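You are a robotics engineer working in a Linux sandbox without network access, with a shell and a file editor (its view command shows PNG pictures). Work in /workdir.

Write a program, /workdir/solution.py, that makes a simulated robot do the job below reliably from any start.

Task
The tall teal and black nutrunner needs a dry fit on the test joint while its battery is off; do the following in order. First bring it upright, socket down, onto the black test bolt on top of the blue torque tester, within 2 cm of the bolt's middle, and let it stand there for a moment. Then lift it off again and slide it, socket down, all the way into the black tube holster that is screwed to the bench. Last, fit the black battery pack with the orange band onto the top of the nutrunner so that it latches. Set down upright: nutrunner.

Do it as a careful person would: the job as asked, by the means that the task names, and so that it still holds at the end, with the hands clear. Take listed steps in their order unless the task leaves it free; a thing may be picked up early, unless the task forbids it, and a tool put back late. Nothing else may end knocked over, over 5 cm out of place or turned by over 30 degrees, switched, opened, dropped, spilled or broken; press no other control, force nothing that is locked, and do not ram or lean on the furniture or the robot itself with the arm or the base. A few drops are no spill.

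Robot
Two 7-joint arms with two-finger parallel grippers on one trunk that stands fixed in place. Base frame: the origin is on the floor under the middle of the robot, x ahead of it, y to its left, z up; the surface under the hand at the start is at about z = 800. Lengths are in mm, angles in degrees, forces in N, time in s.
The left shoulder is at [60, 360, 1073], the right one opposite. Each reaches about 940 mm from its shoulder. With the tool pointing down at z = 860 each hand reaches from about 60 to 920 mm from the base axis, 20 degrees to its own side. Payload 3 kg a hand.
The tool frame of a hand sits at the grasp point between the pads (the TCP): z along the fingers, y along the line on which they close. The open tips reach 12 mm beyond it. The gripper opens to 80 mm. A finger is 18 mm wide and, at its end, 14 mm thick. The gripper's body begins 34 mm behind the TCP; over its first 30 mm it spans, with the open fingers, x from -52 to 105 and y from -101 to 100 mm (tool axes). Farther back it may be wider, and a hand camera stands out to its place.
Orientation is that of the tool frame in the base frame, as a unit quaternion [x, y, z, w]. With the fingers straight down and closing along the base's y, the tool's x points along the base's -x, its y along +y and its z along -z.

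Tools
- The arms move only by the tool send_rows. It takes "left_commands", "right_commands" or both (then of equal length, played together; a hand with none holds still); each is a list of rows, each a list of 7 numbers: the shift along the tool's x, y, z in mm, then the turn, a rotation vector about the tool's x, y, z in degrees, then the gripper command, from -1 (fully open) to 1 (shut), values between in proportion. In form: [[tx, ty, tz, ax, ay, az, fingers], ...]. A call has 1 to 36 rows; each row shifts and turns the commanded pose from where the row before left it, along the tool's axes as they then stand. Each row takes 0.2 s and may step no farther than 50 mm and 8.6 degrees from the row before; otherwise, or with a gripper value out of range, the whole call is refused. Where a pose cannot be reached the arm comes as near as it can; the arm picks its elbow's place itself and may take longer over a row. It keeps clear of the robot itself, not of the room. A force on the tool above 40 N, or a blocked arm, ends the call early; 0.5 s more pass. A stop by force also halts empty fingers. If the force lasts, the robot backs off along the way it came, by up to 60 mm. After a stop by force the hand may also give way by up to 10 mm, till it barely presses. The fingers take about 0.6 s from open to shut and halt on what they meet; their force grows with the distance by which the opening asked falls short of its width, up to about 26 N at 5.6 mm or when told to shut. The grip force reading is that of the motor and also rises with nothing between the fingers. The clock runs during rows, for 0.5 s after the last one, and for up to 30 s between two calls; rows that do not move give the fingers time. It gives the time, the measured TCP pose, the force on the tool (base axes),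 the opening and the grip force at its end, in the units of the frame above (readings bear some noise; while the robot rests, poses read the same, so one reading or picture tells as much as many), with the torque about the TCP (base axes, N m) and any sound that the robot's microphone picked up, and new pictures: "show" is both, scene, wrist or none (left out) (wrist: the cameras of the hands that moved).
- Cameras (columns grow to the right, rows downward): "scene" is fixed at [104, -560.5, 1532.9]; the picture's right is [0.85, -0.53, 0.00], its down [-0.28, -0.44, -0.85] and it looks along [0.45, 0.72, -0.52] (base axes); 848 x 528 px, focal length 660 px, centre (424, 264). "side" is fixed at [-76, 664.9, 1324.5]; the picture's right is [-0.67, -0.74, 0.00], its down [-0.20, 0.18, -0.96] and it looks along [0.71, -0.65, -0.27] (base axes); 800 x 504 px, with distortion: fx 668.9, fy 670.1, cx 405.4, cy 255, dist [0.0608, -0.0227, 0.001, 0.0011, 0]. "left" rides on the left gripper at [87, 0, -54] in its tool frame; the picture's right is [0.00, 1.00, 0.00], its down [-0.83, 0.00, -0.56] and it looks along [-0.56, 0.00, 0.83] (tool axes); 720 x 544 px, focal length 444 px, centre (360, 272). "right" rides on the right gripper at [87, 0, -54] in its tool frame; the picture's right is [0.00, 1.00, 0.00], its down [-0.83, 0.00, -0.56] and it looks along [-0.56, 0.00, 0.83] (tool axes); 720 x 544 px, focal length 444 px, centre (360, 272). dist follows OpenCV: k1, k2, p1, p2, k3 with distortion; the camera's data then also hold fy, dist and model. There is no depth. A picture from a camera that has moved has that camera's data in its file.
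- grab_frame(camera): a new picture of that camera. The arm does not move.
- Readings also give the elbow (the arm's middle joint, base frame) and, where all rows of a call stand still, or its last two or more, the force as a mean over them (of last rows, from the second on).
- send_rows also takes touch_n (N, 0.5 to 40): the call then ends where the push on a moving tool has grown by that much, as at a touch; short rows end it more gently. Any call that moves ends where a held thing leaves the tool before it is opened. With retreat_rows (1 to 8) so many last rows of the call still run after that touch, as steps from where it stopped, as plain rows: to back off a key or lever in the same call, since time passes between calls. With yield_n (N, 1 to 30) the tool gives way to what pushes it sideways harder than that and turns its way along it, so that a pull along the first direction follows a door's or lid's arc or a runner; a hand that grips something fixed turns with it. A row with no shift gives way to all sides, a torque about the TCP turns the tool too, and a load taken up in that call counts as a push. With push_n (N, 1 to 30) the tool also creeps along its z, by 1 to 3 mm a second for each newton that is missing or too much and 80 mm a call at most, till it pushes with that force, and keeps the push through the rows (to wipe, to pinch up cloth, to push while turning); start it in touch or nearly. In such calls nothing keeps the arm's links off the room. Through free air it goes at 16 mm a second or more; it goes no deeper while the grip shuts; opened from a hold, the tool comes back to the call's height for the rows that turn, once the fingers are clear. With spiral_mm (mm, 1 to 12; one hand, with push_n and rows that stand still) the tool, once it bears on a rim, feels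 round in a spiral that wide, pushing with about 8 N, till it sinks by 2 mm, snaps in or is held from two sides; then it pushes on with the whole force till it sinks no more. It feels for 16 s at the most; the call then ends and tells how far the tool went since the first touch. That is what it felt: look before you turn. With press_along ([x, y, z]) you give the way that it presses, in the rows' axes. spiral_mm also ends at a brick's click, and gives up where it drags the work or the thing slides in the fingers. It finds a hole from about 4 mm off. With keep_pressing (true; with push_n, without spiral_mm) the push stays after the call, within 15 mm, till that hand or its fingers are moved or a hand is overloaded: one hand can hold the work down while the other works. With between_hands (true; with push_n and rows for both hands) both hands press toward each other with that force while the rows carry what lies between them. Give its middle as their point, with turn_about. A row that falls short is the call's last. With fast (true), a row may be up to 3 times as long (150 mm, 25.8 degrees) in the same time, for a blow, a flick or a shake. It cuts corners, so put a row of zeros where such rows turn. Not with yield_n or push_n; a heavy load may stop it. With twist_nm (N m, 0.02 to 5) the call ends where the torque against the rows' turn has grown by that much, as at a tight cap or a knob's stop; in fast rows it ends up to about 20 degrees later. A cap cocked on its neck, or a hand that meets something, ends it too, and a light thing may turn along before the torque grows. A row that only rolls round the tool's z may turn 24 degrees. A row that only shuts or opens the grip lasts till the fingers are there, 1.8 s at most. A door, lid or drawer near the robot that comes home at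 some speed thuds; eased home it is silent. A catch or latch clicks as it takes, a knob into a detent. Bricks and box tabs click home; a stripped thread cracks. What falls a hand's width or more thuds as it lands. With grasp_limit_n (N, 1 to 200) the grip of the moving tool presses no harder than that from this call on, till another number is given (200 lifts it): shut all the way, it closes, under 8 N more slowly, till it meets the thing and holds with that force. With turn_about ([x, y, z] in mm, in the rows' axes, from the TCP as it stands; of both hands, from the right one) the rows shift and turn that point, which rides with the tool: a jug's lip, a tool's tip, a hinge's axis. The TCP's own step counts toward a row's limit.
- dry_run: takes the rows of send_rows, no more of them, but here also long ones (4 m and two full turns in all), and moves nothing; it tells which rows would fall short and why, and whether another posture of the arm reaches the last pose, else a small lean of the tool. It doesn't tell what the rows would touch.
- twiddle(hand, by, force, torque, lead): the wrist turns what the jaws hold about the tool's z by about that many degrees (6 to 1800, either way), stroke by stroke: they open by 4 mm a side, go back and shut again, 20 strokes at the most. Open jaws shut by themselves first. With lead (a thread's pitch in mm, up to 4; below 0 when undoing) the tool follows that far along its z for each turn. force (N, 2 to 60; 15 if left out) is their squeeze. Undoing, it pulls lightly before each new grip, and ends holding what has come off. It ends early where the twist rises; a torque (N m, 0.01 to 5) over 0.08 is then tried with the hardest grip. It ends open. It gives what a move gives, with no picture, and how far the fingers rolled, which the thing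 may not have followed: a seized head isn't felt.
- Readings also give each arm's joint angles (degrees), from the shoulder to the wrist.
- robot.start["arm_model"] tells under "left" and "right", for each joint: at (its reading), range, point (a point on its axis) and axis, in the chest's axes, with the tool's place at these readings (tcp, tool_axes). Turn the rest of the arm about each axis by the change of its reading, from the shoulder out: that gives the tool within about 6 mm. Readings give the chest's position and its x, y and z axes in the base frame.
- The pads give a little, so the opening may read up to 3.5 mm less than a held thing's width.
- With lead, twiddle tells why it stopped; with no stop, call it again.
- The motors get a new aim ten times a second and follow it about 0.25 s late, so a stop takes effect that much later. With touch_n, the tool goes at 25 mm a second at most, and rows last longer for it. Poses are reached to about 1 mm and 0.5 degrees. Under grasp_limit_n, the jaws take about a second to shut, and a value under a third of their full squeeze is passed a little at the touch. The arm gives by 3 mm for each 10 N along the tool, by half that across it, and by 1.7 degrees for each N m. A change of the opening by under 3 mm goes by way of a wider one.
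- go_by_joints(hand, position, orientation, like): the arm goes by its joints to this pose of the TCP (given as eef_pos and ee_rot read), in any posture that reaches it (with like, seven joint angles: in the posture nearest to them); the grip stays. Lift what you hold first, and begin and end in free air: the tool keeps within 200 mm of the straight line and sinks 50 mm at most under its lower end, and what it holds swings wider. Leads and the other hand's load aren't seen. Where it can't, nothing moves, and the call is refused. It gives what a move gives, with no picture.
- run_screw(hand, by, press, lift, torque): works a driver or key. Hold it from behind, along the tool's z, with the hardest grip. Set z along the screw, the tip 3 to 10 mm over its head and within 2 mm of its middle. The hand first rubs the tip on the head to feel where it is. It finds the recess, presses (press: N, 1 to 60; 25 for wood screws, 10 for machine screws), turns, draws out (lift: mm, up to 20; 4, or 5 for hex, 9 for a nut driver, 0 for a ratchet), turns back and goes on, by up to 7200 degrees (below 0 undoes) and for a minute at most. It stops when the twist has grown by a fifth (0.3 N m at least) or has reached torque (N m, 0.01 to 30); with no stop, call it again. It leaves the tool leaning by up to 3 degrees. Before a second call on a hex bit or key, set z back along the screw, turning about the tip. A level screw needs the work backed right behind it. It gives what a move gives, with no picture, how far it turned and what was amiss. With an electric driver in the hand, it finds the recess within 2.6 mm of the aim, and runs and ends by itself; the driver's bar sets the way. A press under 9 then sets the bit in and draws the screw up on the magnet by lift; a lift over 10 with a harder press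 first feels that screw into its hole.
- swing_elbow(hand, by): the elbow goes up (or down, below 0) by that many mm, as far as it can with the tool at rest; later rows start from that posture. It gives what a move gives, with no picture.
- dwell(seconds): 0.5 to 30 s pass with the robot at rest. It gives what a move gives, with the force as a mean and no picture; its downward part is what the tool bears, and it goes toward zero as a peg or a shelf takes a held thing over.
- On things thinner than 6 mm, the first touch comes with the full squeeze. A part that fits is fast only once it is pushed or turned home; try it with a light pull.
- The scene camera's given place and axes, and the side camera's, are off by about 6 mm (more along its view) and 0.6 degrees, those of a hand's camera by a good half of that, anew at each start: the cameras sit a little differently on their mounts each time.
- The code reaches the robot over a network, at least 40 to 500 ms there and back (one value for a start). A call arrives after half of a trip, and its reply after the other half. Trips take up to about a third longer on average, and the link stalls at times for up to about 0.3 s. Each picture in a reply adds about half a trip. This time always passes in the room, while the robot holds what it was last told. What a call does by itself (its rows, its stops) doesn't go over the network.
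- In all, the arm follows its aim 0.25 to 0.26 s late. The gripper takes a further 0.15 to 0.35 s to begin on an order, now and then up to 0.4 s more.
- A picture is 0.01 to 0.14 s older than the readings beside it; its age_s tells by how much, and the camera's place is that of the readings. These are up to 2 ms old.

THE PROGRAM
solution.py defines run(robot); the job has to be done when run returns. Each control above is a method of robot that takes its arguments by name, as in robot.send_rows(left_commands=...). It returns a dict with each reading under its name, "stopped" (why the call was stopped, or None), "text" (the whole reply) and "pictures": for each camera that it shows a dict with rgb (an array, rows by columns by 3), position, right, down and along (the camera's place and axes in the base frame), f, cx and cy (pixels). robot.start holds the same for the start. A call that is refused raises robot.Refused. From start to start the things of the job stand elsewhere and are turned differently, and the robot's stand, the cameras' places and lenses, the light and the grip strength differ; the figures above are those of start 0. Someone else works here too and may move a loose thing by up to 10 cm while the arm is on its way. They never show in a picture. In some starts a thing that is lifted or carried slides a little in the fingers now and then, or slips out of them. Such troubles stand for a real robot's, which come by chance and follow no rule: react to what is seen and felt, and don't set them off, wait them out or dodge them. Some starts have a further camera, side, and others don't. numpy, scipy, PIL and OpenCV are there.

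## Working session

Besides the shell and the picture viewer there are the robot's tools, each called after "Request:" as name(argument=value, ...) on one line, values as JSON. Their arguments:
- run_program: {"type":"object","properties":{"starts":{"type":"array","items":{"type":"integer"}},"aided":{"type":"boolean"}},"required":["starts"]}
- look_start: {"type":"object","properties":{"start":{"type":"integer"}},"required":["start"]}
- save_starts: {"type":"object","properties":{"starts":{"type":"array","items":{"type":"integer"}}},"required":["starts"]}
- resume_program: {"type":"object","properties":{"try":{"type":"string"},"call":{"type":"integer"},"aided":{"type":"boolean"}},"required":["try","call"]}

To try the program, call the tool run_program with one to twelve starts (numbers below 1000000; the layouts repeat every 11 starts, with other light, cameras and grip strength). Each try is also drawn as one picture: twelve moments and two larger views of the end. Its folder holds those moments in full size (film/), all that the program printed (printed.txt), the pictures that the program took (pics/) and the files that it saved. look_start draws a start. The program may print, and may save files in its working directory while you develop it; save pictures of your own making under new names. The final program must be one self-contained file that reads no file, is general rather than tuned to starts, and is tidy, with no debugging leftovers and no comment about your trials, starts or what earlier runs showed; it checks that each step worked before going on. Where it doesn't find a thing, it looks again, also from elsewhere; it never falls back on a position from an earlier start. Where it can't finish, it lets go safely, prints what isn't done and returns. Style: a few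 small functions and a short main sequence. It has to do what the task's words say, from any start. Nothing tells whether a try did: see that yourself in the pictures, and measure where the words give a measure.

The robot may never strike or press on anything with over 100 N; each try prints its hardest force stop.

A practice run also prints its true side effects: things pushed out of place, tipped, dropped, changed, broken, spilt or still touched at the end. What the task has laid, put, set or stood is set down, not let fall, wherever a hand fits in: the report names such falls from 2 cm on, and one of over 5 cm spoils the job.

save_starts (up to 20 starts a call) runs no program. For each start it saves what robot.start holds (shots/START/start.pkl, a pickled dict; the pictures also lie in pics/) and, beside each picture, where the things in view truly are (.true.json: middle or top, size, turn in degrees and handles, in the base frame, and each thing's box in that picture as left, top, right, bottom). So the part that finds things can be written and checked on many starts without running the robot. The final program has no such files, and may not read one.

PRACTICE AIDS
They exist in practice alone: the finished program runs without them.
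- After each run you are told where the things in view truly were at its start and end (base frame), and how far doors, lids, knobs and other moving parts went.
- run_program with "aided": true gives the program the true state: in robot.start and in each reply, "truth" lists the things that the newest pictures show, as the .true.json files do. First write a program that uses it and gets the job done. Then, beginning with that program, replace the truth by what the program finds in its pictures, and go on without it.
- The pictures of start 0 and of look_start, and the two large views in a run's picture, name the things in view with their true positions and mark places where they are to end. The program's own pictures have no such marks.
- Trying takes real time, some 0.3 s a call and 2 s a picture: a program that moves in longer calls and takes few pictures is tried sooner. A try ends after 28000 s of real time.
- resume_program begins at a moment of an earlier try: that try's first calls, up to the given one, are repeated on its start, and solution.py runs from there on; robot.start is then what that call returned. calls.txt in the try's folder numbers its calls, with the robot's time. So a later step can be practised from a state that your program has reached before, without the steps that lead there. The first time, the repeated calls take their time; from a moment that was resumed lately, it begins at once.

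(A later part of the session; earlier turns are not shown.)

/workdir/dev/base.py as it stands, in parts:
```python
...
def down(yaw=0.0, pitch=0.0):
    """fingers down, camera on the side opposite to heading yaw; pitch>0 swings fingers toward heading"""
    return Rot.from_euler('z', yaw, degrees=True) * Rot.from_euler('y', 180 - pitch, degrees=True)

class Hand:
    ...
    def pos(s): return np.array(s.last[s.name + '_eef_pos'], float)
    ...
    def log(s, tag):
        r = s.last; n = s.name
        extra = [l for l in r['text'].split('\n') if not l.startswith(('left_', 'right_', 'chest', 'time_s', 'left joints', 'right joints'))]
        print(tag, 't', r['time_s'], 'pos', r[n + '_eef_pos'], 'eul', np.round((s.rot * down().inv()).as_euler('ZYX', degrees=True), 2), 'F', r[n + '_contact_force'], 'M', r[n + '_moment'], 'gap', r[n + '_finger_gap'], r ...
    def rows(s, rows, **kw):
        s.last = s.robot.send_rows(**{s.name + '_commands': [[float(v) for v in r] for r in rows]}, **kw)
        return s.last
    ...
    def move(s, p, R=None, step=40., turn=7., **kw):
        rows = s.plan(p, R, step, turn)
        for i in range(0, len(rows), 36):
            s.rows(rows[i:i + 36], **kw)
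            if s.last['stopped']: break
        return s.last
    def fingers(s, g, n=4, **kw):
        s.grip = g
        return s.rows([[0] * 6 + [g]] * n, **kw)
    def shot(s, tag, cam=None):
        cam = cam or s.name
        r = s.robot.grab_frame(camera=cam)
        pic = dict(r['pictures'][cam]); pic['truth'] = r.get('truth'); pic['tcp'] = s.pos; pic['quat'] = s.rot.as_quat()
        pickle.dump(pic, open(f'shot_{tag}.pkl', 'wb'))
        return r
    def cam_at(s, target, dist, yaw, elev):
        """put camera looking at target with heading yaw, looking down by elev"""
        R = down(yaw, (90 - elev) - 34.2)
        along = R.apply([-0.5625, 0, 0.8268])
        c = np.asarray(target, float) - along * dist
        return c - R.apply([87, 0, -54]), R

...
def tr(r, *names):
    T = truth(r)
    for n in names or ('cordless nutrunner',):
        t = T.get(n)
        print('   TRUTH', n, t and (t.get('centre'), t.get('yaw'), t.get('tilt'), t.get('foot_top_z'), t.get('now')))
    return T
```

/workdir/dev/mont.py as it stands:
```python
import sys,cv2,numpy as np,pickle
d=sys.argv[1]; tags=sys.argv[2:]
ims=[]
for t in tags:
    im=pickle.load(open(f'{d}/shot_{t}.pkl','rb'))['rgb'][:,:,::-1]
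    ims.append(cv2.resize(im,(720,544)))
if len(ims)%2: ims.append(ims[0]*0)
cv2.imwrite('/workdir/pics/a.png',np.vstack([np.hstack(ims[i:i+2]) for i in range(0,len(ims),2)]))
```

View /workdir/pics/a.png

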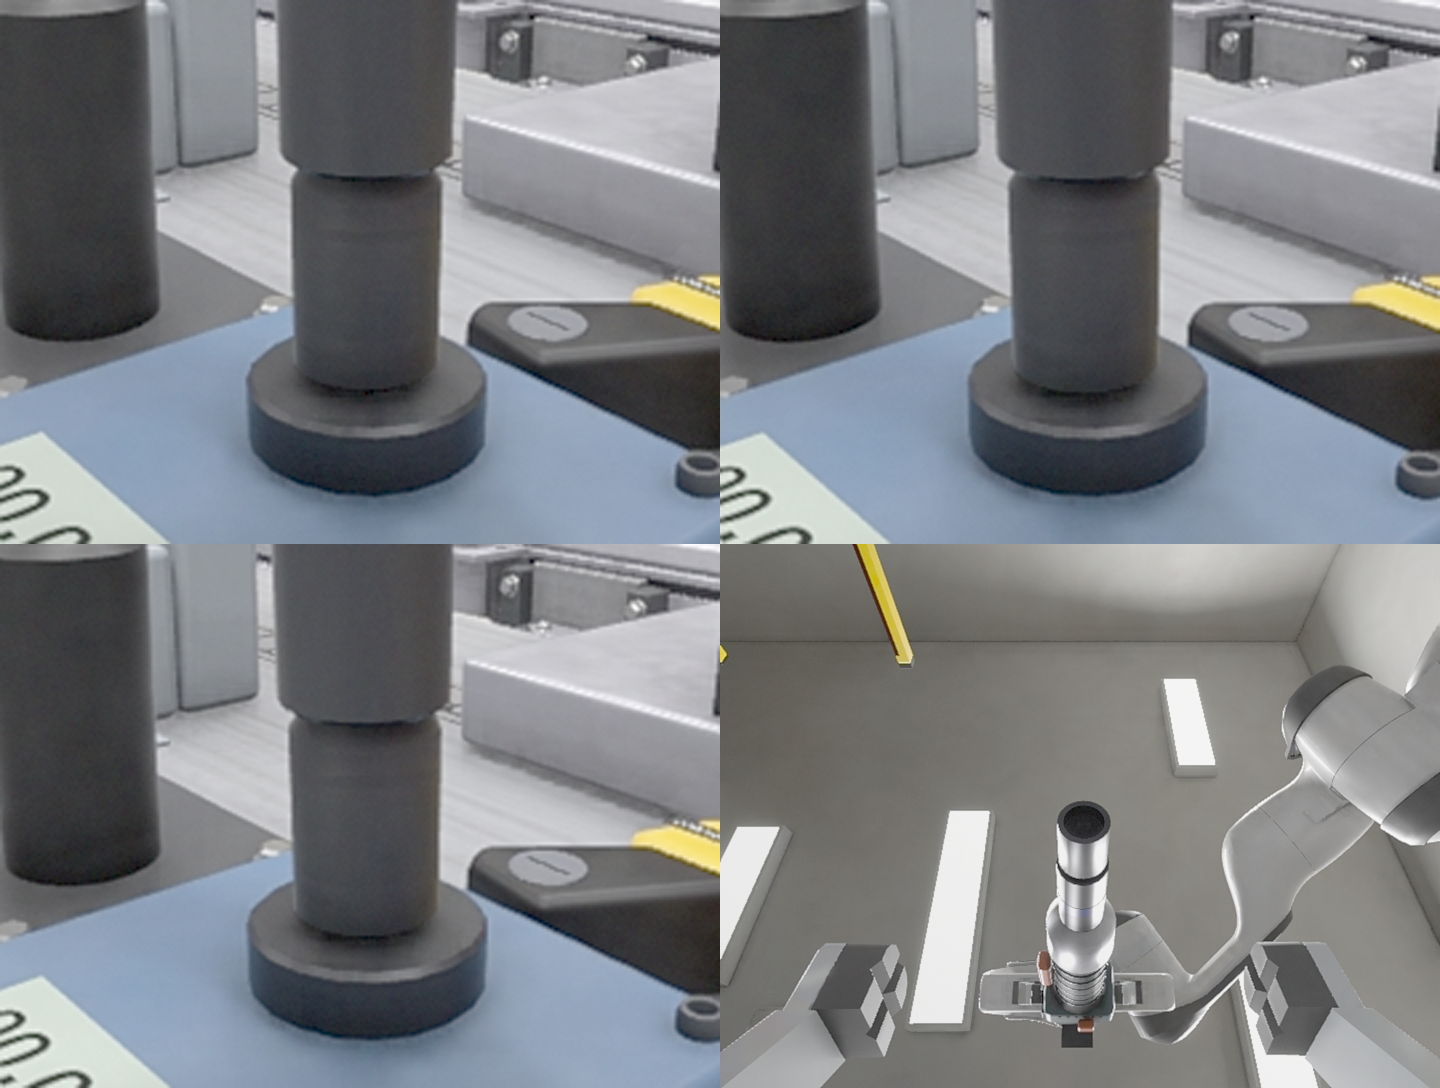

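```bash
cd /workdir && sed -n 20,32p runs/007_start0/calls.txt; cat > dev/e3.py <<'EOF'
def run(robot):
    L, R = Hand(robot, 'left'), Hand(robot, 'right')
    L.grip = 1
    R.move([550,-100,1050], down(50,-45)); 
    for i in range(5):
        L.rows([[0,0,1,0,0,0,1]]+[[0]*6+[1]]*5); L.log('press'); f = L.last.get('left_mean force'); print(f)
        if f[2] > -1.5: break
    tr(R.shot('r1'))
    L.rows([[0]*6+[g] for g in (-.6,-.65,-.7,-.75,-.8,-.9,-1,-1)]); L.grip=-1; L.log('open'); tr(R.shot('r2'))
    L.last = robot.dwell(seconds=3); L.log('dwell'); T = tr(R.shot('r3')); L.shot('stand')
    if T['cordless nutrunner']['tilt'] > 5: return
    L.fingers(1, 5); L.log('shut')
    L.move(L.pos + [0, 0, 60], step=10); L.log('lift'); 
    L.move([720,220,1185], down(-90), step=25, turn=5); L.log('over'); T = tr(L.shot('overh'))
    c = np.array(T['cordless nutrunner']['centre'])
    xy = L.pos[:2] + [720,220] - c[:2]
    L.move([*xy,1185]); L.log('over')
    L.move([*L.pos[:2],1060], step=4, touch_n=6); L.log('in'); tr(L.shot('in'))
    for i in range(5):
        L.rows([[0,0,1,0,0,0,1]]+[[0]*6+[1]]*5); L.log('press'); f = L.last.get('left_mean force'); print(f)
        if f[2] > -1.5: break
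    T = tr(R.shot('r4'))
    if T['cordless nutrunner']['centre'][2] > 970: return
    L.rows([[0]*6+[g] for g in (-.6,-.65,-.7,-.75,-.8,-.9,-1,-1)]); L.grip=-1; L.log('open'); tr(R.shot('r5'))
    L.move(L.pos + [0, 0, 70], step=10); L.log('lift'); tr(L.shot('left'))
EOF
cat dev/base.py dev/e3.py > solution.py && python3 -m py_compile solution.py
```

```text
20 33.8 s grab_frame
21 35.7 s dwell
22 38.0 s send_rows
23 41.6 s send_rows
24 42.6 s send_rows
25 43.6 s send_rows
26 43.9 s grab_frame
27 48.1 s send_rows
28 48.3 s grab_frame
29 51.2 s send_rows
30 51.5 s grab_frame
31 54.4 s send_rows
32 54.7 s grab_frame
```

Request:
resume_program(try="007_start0", call=28, aided=true)

```text
start 0: the program ran to its end; ended at 87 s after 21 calls; force stops 0; side effects: nutrunner is still touched; picture: runs/008_start0/film.png
truly, at the start (base frame, mm): cordless nutrunner middle [418.0, 140.0, 940.0], turned -103.0 degrees; torque tester middle [680.0, 75.0, 826.0], turned -90.0 degrees; tool holster top [720.0, 220.0, 812.0], turned -90.0 degrees; direction switch middle [405.0, 113.0, 1062.0], slid to 0.0 (shut 0.0, open 12.0); nutrunner trigger middle [444.0, 134.0, 1000.0], slid to -0.0 (shut 0.0, open 6.0); pallet switch middle [675.0, 405.0, 882.0], turned to 0.0 degrees (shut 0.0, open 90.0)
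truly, at the end (base frame, mm): cordless nutrunner middle [721.0, 220.0, 999.0], turned -90.0 degrees; torque tester middle [680.0, 75.0, 826.0], turned -90.0 degrees; tool holster top [720.0, 220.0, 812.0], turned -90.0 degrees; nutrunner trigger middle [747.0, 220.0, 1059.0], slid to -0.0 (shut 0.0, open 6.0); flange bolt middle [645.0, -45.0, 826.0], turned -90.0 degrees; flange bolt middle [645.0, -90.0, 826.0], turned -67.0 degrees; flange bolt middle [680.0, -45.0, 826.0], turned -21.0 degrees; flange bolt middle [680.0, -90.0, 826.0], turned 2.0 degrees; flange bolt middle [645.0, -135.0, 826.0], turned -44.0 degrees; bolt tray middle [680.0, -90.0, 818.0], turned -90.0 degrees; flange bolt middle [715.0, -45.0, 826.0], turned 48.0 degrees; flange bolt middle [680.0, -135.0, 826.0], turned 25.0 degrees; flange bolt middle [715.0, -90.0, 826.0], turned 71.0 degrees; test bolt middle [700.0, 75.0, 856.0], turned to 0.0 degrees (shut 0.0, open 790.0); battery pack middle [480.0, -150.0, 826.0], turned -90.0 degrees; alignment pin middle [645.0, -215.0, 827.0], turned -90.0 degrees
truly, parts that move: direction switch slides from 0 (shut) to 12 (open) mm: 0 at the start, 0 to 0 on the way, 0 at the end; nutrunner trigger slides from 0 (shut) to 6 (open) mm: -0 at the start, -0 to -0 on the way, -0 at the end; pallet switch turns from 0 (shut) to 90 (open) degrees: 0 at the start, 0 to 0 on the way, 0 at the end; test bolt turns from 0 (shut) to 790 (open) degrees: 0 at the start, 0 to 0 on the way, 0 at the end; scanner trigger slides from 0 (shut) to 4 (open) mm: -0 at the start, -0 to -0 on the way, -0 at the end
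-3.0] M [0.08, -0.03, 0.01] gap 65.8 25.5 stop None []
[0.03, 0.23, -3.51]
press t 56.7 pos [698.6, 75.5, 1124.0] eul [ 0.34 -0.11 -0.11] F [0.2, 1.3, 0.3] M [0.06, 0.02, 0.02] gap 65.8 25.6 stop None []
[0.25, 0.55, -0.4]
   TRUTH cordless nutrunner ([699.0, 74.0, 995.0], 0.0, 0, [855.0, 1135.0], None)
open t 60.9 pos [698.7, 75.6, 1124.3] eul [ 0.34 -0.23 -0.12] F [0.4, 0.1, -0.6] M [0.01, -0.01, -0.01] gap 79.7 0.1 stop None []
   TRUTH cordless nutrunner ([700.0, 75.0, 995.0], 0.0, 0, [855.0, 1135.0], None)
dwell t 65.0 pos [698.6, 75.6, 1124.3] eul [ 0.34 -0.23 -0.12] F [0.2, 0.0, -0.2] M [0.01, -0.01, 0.01] gap 79.7 0.1 stop None []
   TRUTH cordless nutrunner ([700.0, 75.0, 995.0], 0.0, 0, [855.0, 1135.0], None)
shut t 68.1 pos [698.7, 75.9, 1124.4] eul [ 0.34 -0.23 -0.12] F [-0.5, 0.0, 0.0] M [-0.04, 0.03, 0.01] gap 65.5 26.1 stop None []
lift t 70.1 pos [699.5, 76.4, 1180.8] eul [ 0.34 -0.11 -0.  ] F [0.0, -0.1, -9.0] M [0.0, 0.04, 0.03] gap 65.5 26.3 stop None []
over t 74.7 pos [720.0, 220.3, 1184.3] eul [-89.59  -0.16  -0.16] F [0.2, 0.2, -8.4] M [0.04, -0.02, 0.05] gap 65.5 26.4 stop None []
   TRUTH cordless nutrunner ([718.0, 219.0, 1055.0], -90.0, 0, [915.0, 1195.0], None)
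over t 76.1 pos [721.9, 221.3, 1185.7] eul [-9.016e+01 -8.000e-02 -2.400e-01] F [0.1, -1.0, -8.4] M [0.0, -0.01, -0.01] gap 65.5 25.5 stop None []
in t 80.2 pos [722.6, 220.9, 1128.2] eul [-9.016e+01 -8.000e-02 -2.400e-01] F [0.4, -0.8, -8.0] M [0.02, -0.01, -0.01] gap 65.5 26.1 stop stopped in row 17 (left hand): the force on the tool changed by as much as was asked; the commanded pose now lies on the row's line, as far along as the tool got ["stopped in row 17 (left hand): the force on the tool changed by as much as was asked; the commanded pose now lies on the row's line, as far along as the tool got"]
   TRUTH cordless nutrunner ([721.0, 220.0, 999.0], -90.0, 0, [859.0, 1139.0], None)
press t 82.6 pos [722.1, 221.3, 1128.2] eul [-9.016e+01 -8.000e-02 -8.000e-02] F [0.9, -0.1, -3.0] M [-0.01, -0.02, 0.01] gap 65.5 26.3 stop None []
[-0.68, -0.12, -4.55]
press t 84.5 pos [722.1, 221.1, 1128.3] eul [-9.016e+01 -8.000e-02 -8.000e-02] F [0.5, -0.2, -2.7] M [0.02, -0.03, 0.01] gap 65.5 25.8 stop None []
[0.3, -0.48, -3.47]
press t 86.5 pos [722.1, 221.0, 1128.3] eul [-9.016e+01 -8.000e-02 -8.000e-02] F [-0.6, -0.2, -1.0] M [0.01, -0.03, 0.0] gap 65.5 26.0 stop None []
[-0.34, -0.13, -0.47]
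   TRUTH cordless nutrunner ([721.0, 220.0, 999.0], -90.0, 0, [859.0, 1139.0], None)
```

```bash
cd /workdir && tail -1 runs/008_start0/calls.txt; cat > dev/e6.py <<'EOF'
def run(robot):
    L, R = Hand(robot, 'left'), Hand(robot, 'right')
    L.grip = 1
    L.rows([[0,0,0,0,0,0,1]]*4, push_n=8, spiral_mm=3); L.log('spiral'); tr(R.shot('d'))
    L.move([*L.pos[:2],1060], step=4, touch_n=6); L.log('in'); tr(L.shot('in'))
    for i in range(5):
        L.rows([[0,0,1,0,0,0,1]]+[[0]*6+[1]]*5); f = L.last.get('left_mean force'); print(f, L.pos)
        if f[2] > -1.5: break
    T = tr(R.shot('r4'))
    if T['cordless nutrunner']['centre'][2] > 970: return
    L.rows([[0]*6+[g] for g in (-.6,-.65,-.7,-.75,-.8,-.9,-1,-1)]); L.grip=-1; L.log('open')
    L.move(L.pos + [0, 0, 90], step=10); L.log('lift'); tr(L.shot('left'))
    R.move([450,-450,1200], down(0))
    L.move([480,-150,1170], down(0)); L.move([480,-150,900], down(0)); L.move([480,-150,836], down(0), touch_n=4); L.log('bat'); L.shot('bat')
    L.fingers(1, 5); L.log('shut')
    L.move([480,-150,1170], down(0)); L.log('up'); L.move([680,220,1170], down(0)); L.log('over'); tr(L.shot('batover'),'cordless nutrunner','battery pack')
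    R.move([600,-60,1130], down(65,-50)); tr(R.shot('rb'),'cordless nutrunner','battery pack')
EOF
cat dev/base.py dev/e6.py > solution.py && python3 -m py_compile solution.py
```

```text
49 86.8 s grab_frame
```

Request:
resume_program(try="008_start0", call=49, aided=true)

```text
start 0: the program ran to its end; ended at 116 s after 10 calls; force stops 0; side effects: nutrunner is still touched; picture: runs/009_start0/film.png
truly, at the start (base frame, mm): cordless nutrunner middle [418.0, 140.0, 940.0], turned -103.0 degrees; torque tester middle [680.0, 75.0, 826.0], turned -90.0 degrees; tool holster top [720.0, 220.0, 812.0], turned -90.0 degrees; direction switch middle [405.0, 113.0, 1062.0], slid to 0.0 (shut 0.0, open 12.0); nutrunner trigger middle [444.0, 134.0, 1000.0], slid to -0.0 (shut 0.0, open 6.0); pallet switch middle [675.0, 405.0, 882.0], turned to 0.0 degrees (shut 0.0, open 90.0)
truly, at the end (base frame, mm): cordless nutrunner middle [719.0, 220.0, 993.0], turned -90.0 degrees; torque tester middle [680.0, 75.0, 826.0], turned -90.0 degrees; tool holster top [720.0, 220.0, 812.0], turned -90.0 degrees; nutrunner trigger middle [746.0, 220.0, 1053.0], slid to -0.0 (shut 0.0, open 6.0); flange bolt middle [645.0, -45.0, 826.0], turned -90.0 degrees; flange bolt middle [645.0, -90.0, 826.0], turned -67.0 degrees; flange bolt middle [680.0, -45.0, 826.0], turned -21.0 degrees; flange bolt middle [680.0, -90.0, 826.0], turned 2.0 degrees; flange bolt middle [645.0, -135.0, 826.0], turned -44.0 degrees; bolt tray middle [680.0, -90.0, 818.0], turned -90.0 degrees; flange bolt middle [715.0, -45.0, 826.0], turned 48.0 degrees; flange bolt middle [680.0, -135.0, 826.0], turned 25.0 degrees; flange bolt middle [715.0, -90.0, 826.0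], turned 71.0 degrees; test bolt middle [700.0, 75.0, 856.0], turned to 0.0 degrees (shut 0.0, open 790.0); battery pack middle [480.0, -150.0, 826.0], turned -90.0 degrees; alignment pin middle [645.0, -215.0, 827.0], turned -90.0 degrees
truly, parts that move: direction switch slides from 0 (shut) to 12 (open) mm: 0 at the start, 0 to 0 on the way, 0 at the end; nutrunner trigger slides from 0 (shut) to 6 (open) mm: -0 at the start, -0 to -0 on the way, -0 at the end; pallet switch turns from 0 (shut) to 90 (open) degrees: 0 at the start, 0 to 0 on the way, 0 at the end; test bolt turns from 0 (shut) to 790 (open) degrees: 0 at the start, 0 to 0 on the way, 0 at the end; scanner trigger slides from 0 (shut) to 4 (open) mm: -0 at the start, -0 to -0 on the way, -0 at the end
spiral t 103.9 pos [719.8, 221.6, 1128.3] eul [-90.97  -0.4    0.25] F [0.8, 0.2, -1.0] M [-0.07, -0.29, -0.02] gap 65.7 25.7 stop None ['the left tool went since the first touch: [-2.2, 0.5, -0.1]']
   TRUTH cordless nutrunner ([719.0, 220.0, 999.0], -91.0, 1, [859.0, 1139.0], None)
in t 105.6 pos [719.5, 220.7, 1128.3] eul [-90.16  -0.16   0.32] F [0.8, 0.7, -3.3] M [-0.01, -0.03, 0.02] gap 65.7 25.9 stop stopped in row 3 (left hand): the force on the tool changed by as much as was asked; the commanded pose now lies on the row's line, as far along as the tool got ["stopped in row 3 (left hand): the force on the tool changed by as much as was asked; the commanded pose now lies on the row's line, as far along as the tool got"]
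   TRUTH cordless nutrunner ([719.0, 219.0, 999.0], -90.0, 1, [859.0, 1139.0], None)
[1.01, -0.16, -8.36] [ 719.3  221.5 1127.6]
[0.36, -0.37, -8.56] [ 720.   221.1 1125.6]
[0.23, -0.18, -8.37] [ 720.4  221.3 1124.8]
[0.53, -0.34, -8.44] [ 719.9  221.7 1124.2]
[0.66, 0.31, -8.66] [ 720.3  221.3 1122.6]
   TRUTH cordless nutrunner ([719.0, 220.0, 993.0], -90.0, 0, [853.0, 1133.0], None)
```

```bash
cd /workdir && sed -i '/spiral/d' dev/e6.py; cat dev/base.py dev/e6.py > solution.py && python3 -m py_compile solution.py
```

```text
(no output)
```

Request:
resume_program(try="009_start0", call=59, aided=true)

```text
start 0: the program ran to its end; ended at 159 s after 20 calls; force stops 0; side effects: battery is still touched; picture: runs/010_start0/film.png
truly, at the start (base frame, mm): cordless nutrunner middle [418.0, 140.0, 940.0], turned -103.0 degrees; torque tester middle [680.0, 75.0, 826.0], turned -90.0 degrees; tool holster top [720.0, 220.0, 812.0], turned -90.0 degrees; direction switch middle [405.0, 113.0, 1062.0], slid to 0.0 (shut 0.0, open 12.0); nutrunner trigger middle [444.0, 134.0, 1000.0], slid to -0.0 (shut 0.0, open 6.0); pallet switch middle [675.0, 405.0, 882.0], turned to 0.0 degrees (shut 0.0, open 90.0)
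truly, at the end (base frame, mm): cordless nutrunner middle [719.0, 220.0, 955.0], turned -90.0 degrees; torque tester middle [680.0, 75.0, 826.0], turned -90.0 degrees; tool holster top [720.0, 220.0, 812.0], turned -90.0 degrees; battery pack middle [679.0, 219.0, 1161.0], turned -90.0 degrees; flange bolt middle [645.0, -90.0, 826.0], turned -67.0 degrees; flange bolt middle [645.0, -45.0, 826.0], turned -90.0 degrees; flange bolt middle [645.0, -135.0, 826.0], turned -44.0 degrees; flange bolt middle [680.0, -90.0, 826.0], turned 2.0 degrees; flange bolt middle [680.0, -45.0, 826.0], turned -21.0 degrees; flange bolt middle [680.0, -135.0, 826.0], turned 25.0 degrees; flange bolt middle [715.0, -90.0, 826.0], turned 71.0 degrees; bolt tray middle [680.0, -90.0, 818.0], turned -90.0 degrees; flange bolt middle [715.0, -45.0, 826.0], turned 48.0 degrees; emergency stop button middle [770.0, 390.0, 898.0], slid to 0.0 (shut 0.0, open 8.0); test bolt middle [700.0, 75.0, 856.0], turned to 0.0 degrees (shut 0.0, open 790.0); pallet switch middle [675.0, 405.0, 882.0], turned to 0.0 degrees (shut 0.0, open 90.0)
truly, parts that move: direction switch slides from 0 (shut) to 12 (open) mm: 0 at the start, 0 to 0 on the way, 0 at the end; nutrunner trigger slides from 0 (shut) to 6 (open) mm: -0 at the start, -0 to -0 on the way, -0 at the end; pallet switch turns from 0 (shut) to 90 (open) degrees: 0 at the start, 0 to 0 on the way, 0 at the end; test bolt turns from 0 (shut) to 790 (open) degrees: 0 at the start, 0 to 0 on the way, 0 at the end; emergency stop button slides from 0 (shut) to 8 (open) mm: 0 at the start, 0 to 0 on the way, 0 at the end; scanner trigger slides from 0 (shut) to 4 (open) mm: -0 at the start, -0 to -0 on the way, -0 at the end; slide switch turns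 from 0 (shut) to 90 (open) degrees: 0 at the start, 0 to 0 on the way, 0 at the end; reset button slides from 0 (shut) to 4 (open) mm: -0 at the start, -0 to -0 on the way, -0 at the end
in t 119.5 pos [720.2, 221.7, 1084.9] eul [-9.016e+01 -2.400e-01 -8.000e-02] F [0.7, 0.1, -8.1] M [0.01, -0.21, 0.01] gap 65.3 26.0 stop stopped in row 12 (left hand): the force on the tool changed by as much as was asked; the commanded pose now lies on the row's line, as far along as the tool got ["stopped in row 12 (left hand): the force on the tool changed by as much as was asked; the commanded pose now lies on the row's line, as far along as the tool got"]
   TRUTH cordless nutrunner ([719.0, 220.0, 956.0], -90.0, 0, [815.0, 1096.0], None)
[0.77, 0.13, -4.37] [ 719.3  221.5 1084.8]
[0.74, 0.23, -3.25] [ 719.7  221.6 1084.8]
[0.63, 0.15, -0.42] [ 720.1  221.7 1084.8]
   TRUTH cordless nutrunner ([719.0, 220.0, 955.0], -90.0, 0, [815.0, 1096.0], None)
open t 130.1 pos [720.0, 222.2, 1085.1] eul [-90.16  -0.4    0.24] F [0.2, -0.2, -0.4] M [0.01, -0.02, -0.01] gap 79.7 0.0 stop None []
lift t 132.6 pos [719.9, 221.6, 1171.3] eul [-9.016e+01 -8.000e-02 -2.400e-01] F [0.2, 0.0, -0.2] M [-0.03, 0.0, -0.01] gap 79.7 0.0 stop None []
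   TRUTH cordless nutrunner ([719.0, 220.0, 955.0], -90.0, 0, [815.0, 1096.0], None)
bat t 145.9 pos [479.9, -150.0, 834.6] eul [-0.23  0.   -0.  ] F [-0.8, 0.2, 0.3] M [0.0, 0.02, -0.02] gap 79.7 0.0 stop None []
shut t 148.4 pos [480.0, -150.1, 834.8] eul [-0.23  0.   -0.  ] F [0.4, -0.2, 0.1] M [-0.01, -0.02, -0.03] gap 50.2 26.1 stop None []
up t 151.0 pos [482.2, -150.3, 1169.8] eul [0.23 0.   0.  ] F [0.9, 1.5, -4.4] M [0.02, 0.04, 0.03] gap 50.2 25.9 stop None []
over t 154.0 pos [678.6, 219.2, 1169.9] eul [ 0.23  0.   -0.11] F [-1.3, -0.4, -2.3] M [0.02, -0.02, 0.0] gap 50.2 25.9 stop None []
   TRUTH cordless nutrunner ([719.0, 220.0, 955.0], -90.0, 0, [815.0, 1096.0], None)
   TRUTH battery pack ([679.0, 219.0, 1161.0], -90.0, 0, [1135.0, 1187.0], None)
   TRUTH cordless nutrunner ([719.0, 220.0, 955.0], -90.0, 0, [815.0, 1096.0], None)
   TRUTH battery pack ([679.0, 219.0, 1161.0], -90.0, 0, [1135.0, 1187.0], None)
```

```bash
cd /workdir && tail -1 runs/010_start0/calls.txt; python3 dev/mont.py runs/010_start0 left bat batover rb
```

```text
79 158.6 s grab_frame
```

View /workdir/pics/a.png

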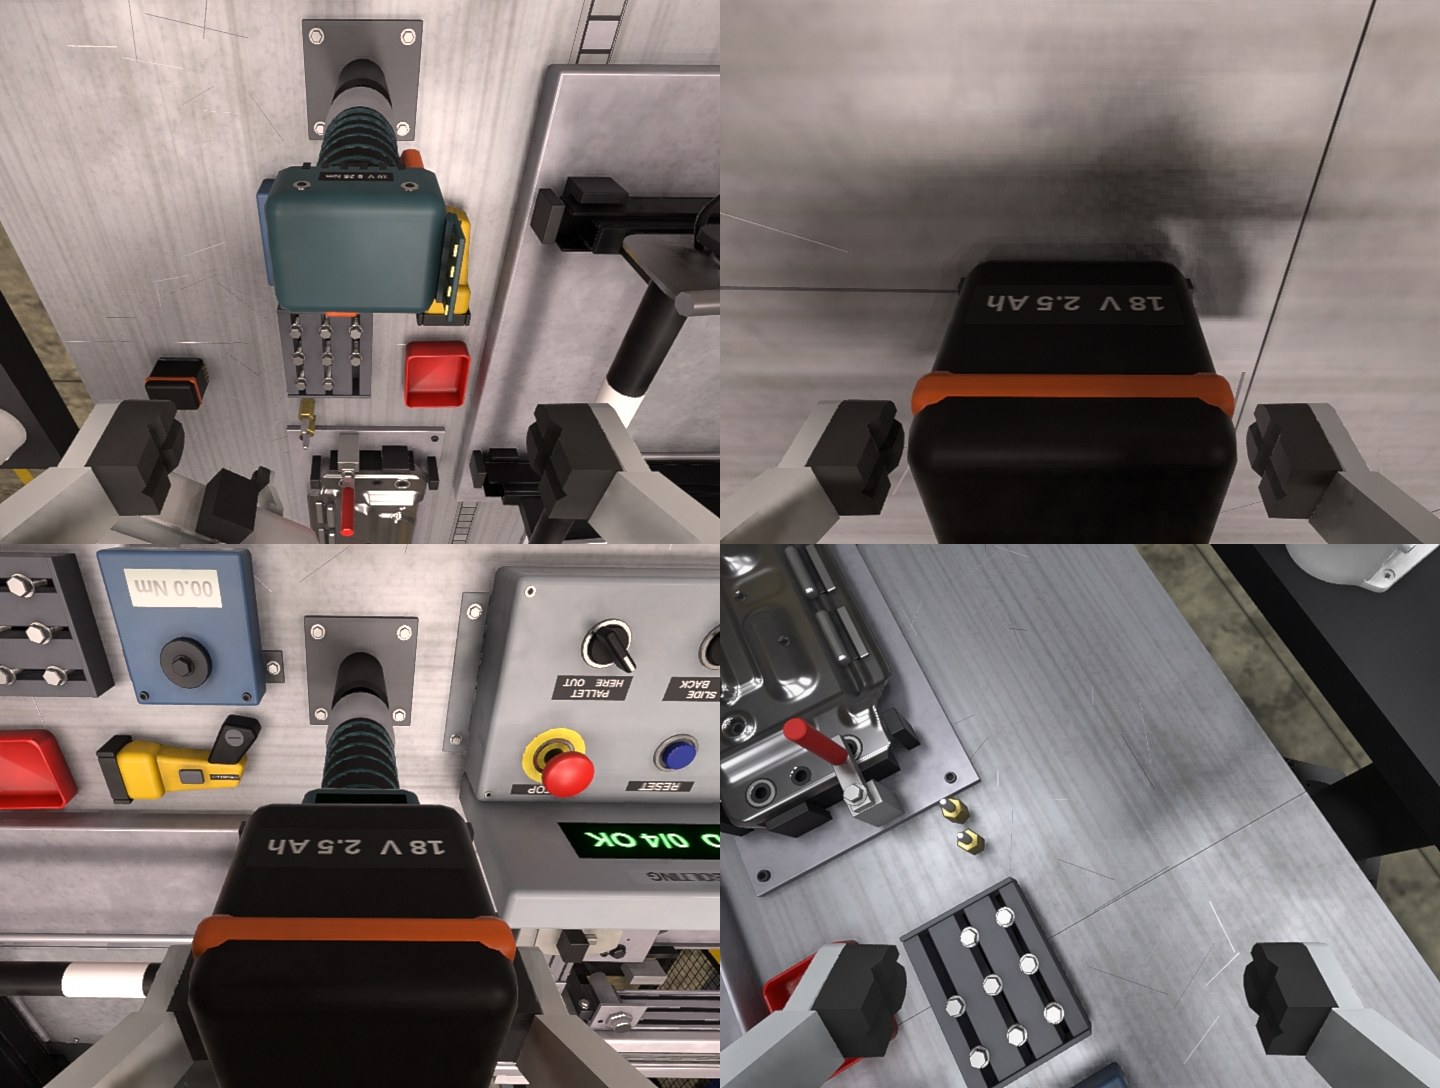

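```bash
cd /workdir && cat > dev/e7.py <<'EOF'
def run(robot):
    L, R = Hand(robot, 'left'), Hand(robot, 'right')
    L.grip = 1
    B=('cordless nutrunner','battery pack')
    p, Q = R.cam_at([720, 220, 890], 290, 50, 12); print(p)
    R.move([p[0],p[1],1050],Q); R.move(p,Q); R.shot('rim')
    p, Q = R.cam_at([720, 220, 1090], 330, 75, 5); print(p)
    R.move(p,Q); R.log('r')
    L.move([690,220,1115]); L.move([*L.pos[:2],1095], step=1, touch_n=2); L.log('touch'); tr(R.shot('t'),*B)
    for i in range(9):
        L.rows([[-1,0,0,0,0,0,1]]*4, touch_n=10); L.log('slide'); tr(R.shot('s%d'%i),*B)
        if L.last['stopped']: break
    L.shot('own')
    L.fingers(-1,5); L.log('open'); L.move(L.pos+[0,0,80]); tr(R.shot('end'),*B)
EOF
cat dev/base.py dev/e7.py > solution.py && python3 -m py_compile solution.py
```

```text
(no output)
```

Request:
resume_program(try="010_start0", call=79, aided=true)

```text
start 0: the program ran to its end; ended at 193 s after 29 calls; force stops 0; side effects: none; picture: runs/011_start0/film.png
truly, at the start (base frame, mm): cordless nutrunner middle [418.0, 140.0, 940.0], turned -103.0 degrees; torque tester middle [680.0, 75.0, 826.0], turned -90.0 degrees; tool holster top [720.0, 220.0, 812.0], turned -90.0 degrees; direction switch middle [405.0, 113.0, 1062.0], slid to 0.0 (shut 0.0, open 12.0); nutrunner trigger middle [444.0, 134.0, 1000.0], slid to -0.0 (shut 0.0, open 6.0); pallet switch middle [675.0, 405.0, 882.0], turned to 0.0 degrees (shut 0.0, open 90.0)
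truly, at the end (base frame, mm): cordless nutrunner middle [722.0, 220.0, 954.0], turned -90.0 degrees; torque tester middle [680.0, 75.0, 826.0], turned -90.0 degrees; tool holster top [720.0, 220.0, 812.0], turned -90.0 degrees; battery pack middle [724.0, 220.0, 1120.0], turned -90.0 degrees; direction switch middle [717.0, 190.0, 1076.0], slid to 0.0 (shut 0.0, open 12.0); nutrunner trigger middle [749.0, 220.0, 1014.0], slid to -0.0 (shut 0.0, open 6.0); test bolt middle [700.0, 75.0, 856.0], turned to 0.0 degrees (shut 0.0, open 790.0); flange bolt middle [645.0, -45.0, 826.0], turned -90.0 degrees; flange bolt middle [680.0, -45.0, 826.0], turned -21.0 degrees; flange bolt middle [715.0, -45.0, 826.0], turned 48.0 degrees; flange bolt middle [645.0, -90.0, 826.0], turned -67.0 degrees; flange bolt middle [680.0, -90.0, 826.0], turned 2.0 degrees; flange bolt middle [715.0, -90.0, 826.0], turned 71.0 degrees; bolt tray middle [680.0, -90.0, 818.0], turned -90.0 degrees; flange bolt middle [645.0, -135.0, 826.0], turned -44.0 degrees; flange bolt middle [680.0, -135.0, 826.0], turned 25.0 degrees
truly, parts that move: direction switch slides from 0 (shut) to 12 (open) mm: 0 at the start, 0 to 0 on the way, 0 at the end; nutrunner trigger slides from 0 (shut) to 6 (open) mm: -0 at the start, -0 to -0 on the way, -0 at the end; pallet switch turns from 0 (shut) to 90 (open) degrees: 0 at the start, 0 to 0 on the way, 0 at the end; test bolt turns from 0 (shut) to 790 (open) degrees: 0 at the start, 0 to 0 on the way, 0 at the end; emergency stop button slides from 0 (shut) to 8 (open) mm: 0 at the start, 0 to 0 on the way, 0 at the end; scanner trigger slides from 0 (shut) to 4 (open) mm: -0 at the start, -0 to -0 on the way, -0 at the end; slide switch turns from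 0 (shut) to 90 (open) degrees: 0 at the start, 0 to 0 on the way, 0 at the end; reset button slides from 0 (shut) to 4 (open) mm: -0 at the start, -0 to -0 on the way, -0 at the end
 0, [814.0, 1094.0], None)
   TRUTH battery pack ([698.0, 220.0, 1121.0], -90.0, 0, [1094.0, 1147.0], None)
slide t 175.0 pos [702.7, 221.3, 1127.9] eul [ 0.23  0.   -0.11] F [0.6, -0.3, -3.5] M [0.01, 0.02, -0.03] gap 50.2 26.1 stop None []
   TRUTH cordless nutrunner ([720.0, 220.0, 954.0], -90.0, 0, [814.0, 1094.0], None)
   TRUTH battery pack ([703.0, 221.0, 1120.0], -90.0, 0, [1094.0, 1146.0], None)
slide t 177.0 pos [706.7, 221.3, 1128.0] eul [ 0.23  0.   -0.11] F [-0.2, 0.2, -3.3] M [0.0, 0.0, -0.02] gap 50.2 26.0 stop None []
   TRUTH cordless nutrunner ([720.0, 220.0, 954.0], -90.0, 0, [814.0, 1094.0], None)
   TRUTH battery pack ([707.0, 221.0, 1120.0], -90.0, 0, [1094.0, 1146.0], None)
slide t 179.1 pos [710.5, 221.0, 1127.9] eul [ 0.23  0.   -0.11] F [0.1, -0.3, -3.7] M [0.0, 0.03, 0.0] gap 50.2 26.0 stop None []
   TRUTH cordless nutrunner ([720.0, 220.0, 954.0], -90.0, 0, [814.0, 1094.0], None)
   TRUTH battery pack ([711.0, 221.0, 1120.0], -90.0, 0, [1094.0, 1146.0], None)
slide t 181.0 pos [714.0, 221.6, 1127.8] eul [ 0.23  0.   -0.11] F [0.0, -0.3, -3.2] M [0.0, 0.02, -0.01] gap 50.2 25.8 stop None []
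   TRUTH cordless nutrunner ([720.0, 220.0, 954.0], -90.0, 0, [814.0, 1094.0], None)
   TRUTH battery pack ([714.0, 221.0, 1120.0], -90.0, 0, [1094.0, 1146.0], None)
slide t 183.1 pos [718.8, 220.5, 1127.9] eul [ 0.23  0.   -0.11] F [2.1, 0.5, -5.0] M [0.02, 0.0, 0.0] gap 50.2 26.0 stop None ['heard: snap']
   TRUTH cordless nutrunner ([720.0, 220.0, 954.0], -90.0, 0, [814.0, 1094.0], None)
   TRUTH battery pack ([719.0, 220.0, 1120.0], -90.0, 0, [1094.0, 1146.0], None)
slide t 185.1 pos [722.2, 220.5, 1127.6] eul [0.23 0.46 0.  ] F [-2.2, -0.4, -4.7] M [0.03, 0.32, 0.05] gap 50.2 25.6 stop None []
   TRUTH cordless nutrunner ([721.0, 220.0, 954.0], -90.0, 0, [814.0, 1094.0], None)
   TRUTH battery pack ([722.0, 220.0, 1120.0], -90.0, 0, [1094.0, 1146.0], None)
slide t 187.0 pos [724.5, 219.8, 1127.8] eul [0.23 0.57 0.  ] F [-8.5, 0.8, -5.5] M [0.05, 0.25, 0.01] gap 50.2 26.0 stop None []
   TRUTH cordless nutrunner ([722.0, 220.0, 954.0], -90.0, 1, [813.0, 1094.0], None)
   TRUTH battery pack ([724.0, 220.0, 1120.0], -90.0, 1, [1093.0, 1146.0], None)
open t 190.8 pos [724.3, 219.8, 1127.8] eul [0.23 0.46 0.  ] F [-0.5, 0.4, -0.9] M [0.01, -0.01, -0.01] gap 79.9 0.1 stop None []
   TRUTH cordless nutrunner ([722.0, 220.0, 954.0], -90.0, 1, [813.0, 1094.0], None)
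   TRUTH battery pack ([724.0, 220.0, 1120.0], -90.0, 1, [1093.0, 1146.0], None)
```

```bash
cd /workdir && cut -c1-330 runs/011_start0/printed.txt | head -24; python3 dev/mont.py runs/011_start0 rim t own end
```

```text
[602.03252024  79.41183218 971.39344198]
[ 659.97317513   -4.02316024 1151.88692051]
r t 166.7 pos [657.9, -4.2, 1150.8] eul [ 7.507e+01 -5.079e+01 -2.000e-02] F [-0.7, -0.7, -0.7] M [0.0, -0.01, 0.04] gap 79.8 0.1 stop None []
touch t 169.1 pos [691.2, 220.3, 1127.7] eul [ 0.23  0.   -0.11] F [-0.5, -0.2, -1.1] M [-0.04, 0.01, 0.01] gap 50.2 26.1 stop stopped in row 2 (left hand): the force on the tool changed by as much as was asked; the commanded pose now lies on the row's line, as far along as the tool got ["stopped in row 2 (left hand): the force 
   TRUTH cordless nutrunner ([720.0, 220.0, 954.0], -90.0, 0, [814.0, 1094.0], None)
   TRUTH battery pack ([691.0, 220.0, 1120.0], -90.0, 0, [1094.0, 1146.0], None)
slide t 171.1 pos [694.5, 220.7, 1127.9] eul [ 0.23  0.   -0.11] F [-0.5, -0.3, -2.7] M [0.01, 0.0, 0.0] gap 50.2 25.5 stop None []
   TRUTH cordless nutrunner ([720.0, 220.0, 954.0], -90.0, 0, [814.0, 1094.0], None)
   TRUTH battery pack ([694.0, 221.0, 1120.0], -90.0, 0, [1094.0, 1146.0], None)
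slide t 173.1 pos [698.3, 220.1, 1128.7] eul [ 0.23  0.   -0.11] F [0.4, 0.6, -3.6] M [0.01, 0.0, 0.0] gap 50.2 26.0 stop None []
   TRUTH cordless nutrunner ([720.0, 220.0, 954.0], -90.0, 0, [814.0, 1094.0], None)
   TRUTH battery pack ([698.0, 220.0, 1121.0], -90.0, 0, [1094.0, 1147.0], None)
slide t 175.0 pos [702.7, 221.3, 1127.9] eul [ 0.23  0.   -0.11] F [0.6, -0.3, -3.5] M [0.01, 0.02, -0.03] gap 50.2 26.1 stop None []
   TRUTH cordless nutrunner ([720.0, 220.0, 954.0], -90.0, 0, [814.0, 1094.0], None)
   TRUTH battery pack ([703.0, 221.0, 1120.0], -90.0, 0, [1094.0, 1146.0], None)
slide t 177.0 pos [706.7, 221.3, 1128.0] eul [ 0.23  0.   -0.11] F [-0.2, 0.2, -3.3] M [0.0, 0.0, -0.02] gap 50.2 26.0 stop None []
   TRUTH cordless nutrunner ([720.0, 220.0, 954.0], -90.0, 0, [814.0, 1094.0], None)
   TRUTH battery pack ([707.0, 221.0, 1120.0], -90.0, 0, [1094.0, 1146.0], None)
slide t 179.1 pos [710.5, 221.0, 1127.9] eul [ 0.23  0.   -0.11] F [0.1, -0.3, -3.7] M [0.0, 0.03, 0.0] gap 50.2 26.0 stop None []
   TRUTH cordless nutrunner ([720.0, 220.0, 954.0], -90.0, 0, [814.0, 1094.0], None)
   TRUTH battery pack ([711.0, 221.0, 1120.0], -90.0, 0, [1094.0, 1146.0], None)
slide t 181.0 pos [714.0, 221.6, 1127.8] eul [ 0.23  0.   -0.11] F [0.0, -0.3, -3.2] M [0.0, 0.02, -0.01] gap 50.2 25.8 stop None []
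   TRUTH cordless nutrunner ([720.0, 220.0, 954.0], -90.0, 0, [814.0, 1094.0], None)
   TRUTH battery pack ([714.0, 221.0, 1120.0], -90.0, 0, [1094.0, 1146.0], None)
```

View /workdir/pics/a.png

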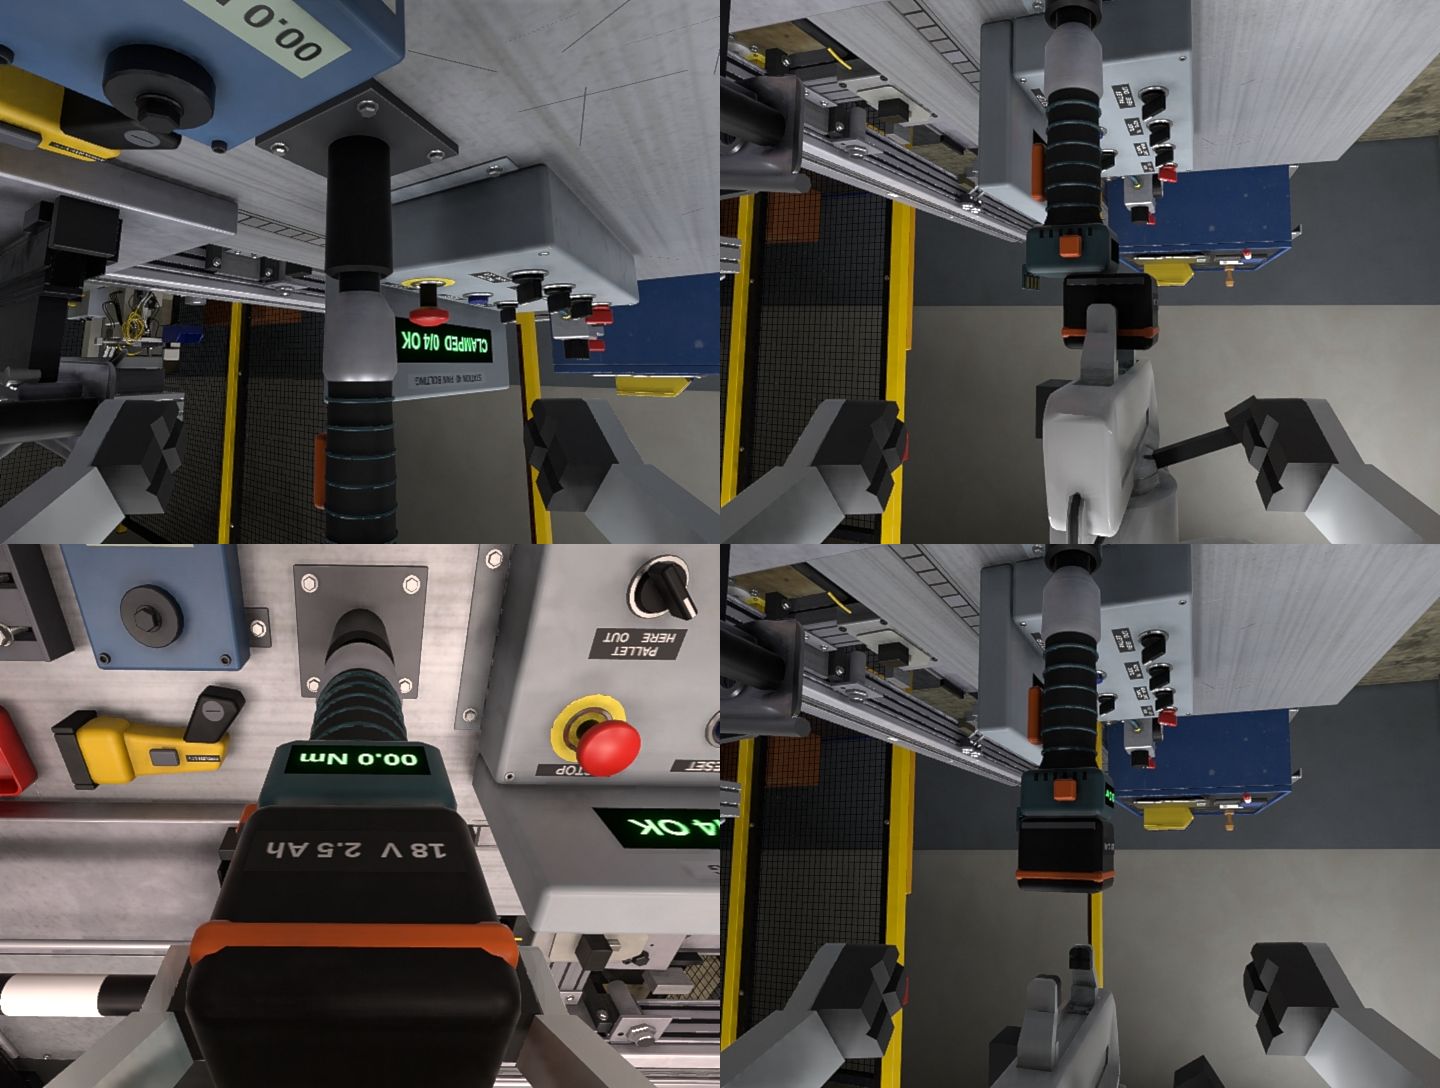

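```bash
cd /workdir && sed -n 59,68p runs/010_start0/calls.txt; cat > dev/e8.py <<'EOF'
def run(robot):
    L, R = Hand(robot, 'left'), Hand(robot, 'right')
    L.grip = 1
    for i in range(9):
        L.rows([[0,0,1,0,0,0,1]]+[[0]*6+[1]]*5); f = L.last.get('left_mean force'); print(f, L.pos, L.last['left_moment'])
        tr(R.shot('d'))
        if f[2] > 20: break
    L.rows([[0,0,-f[2]*.3,0,0,0,1]]+[[0]*6+[1]]*5);f = L.last.get('left_mean force'); print(f, L.pos)
    tr(R.shot('d'))
    L.fingers(-1,5); tr(R.shot('d'))
    robot.dwell(seconds=10); tr(R.shot('d'))
EOF
cat dev/base.py dev/e8.py > solution.py && python3 -m py_compile solution.py
```

```text
59 116.2 s grab_frame
60 119.5 s send_rows
61 119.8 s grab_frame
62 121.9 s send_rows
63 123.9 s send_rows
64 125.8 s send_rows
65 126.1 s grab_frame
66 130.1 s send_rows
67 132.6 s send_rows
68 132.9 s grab_frame
```

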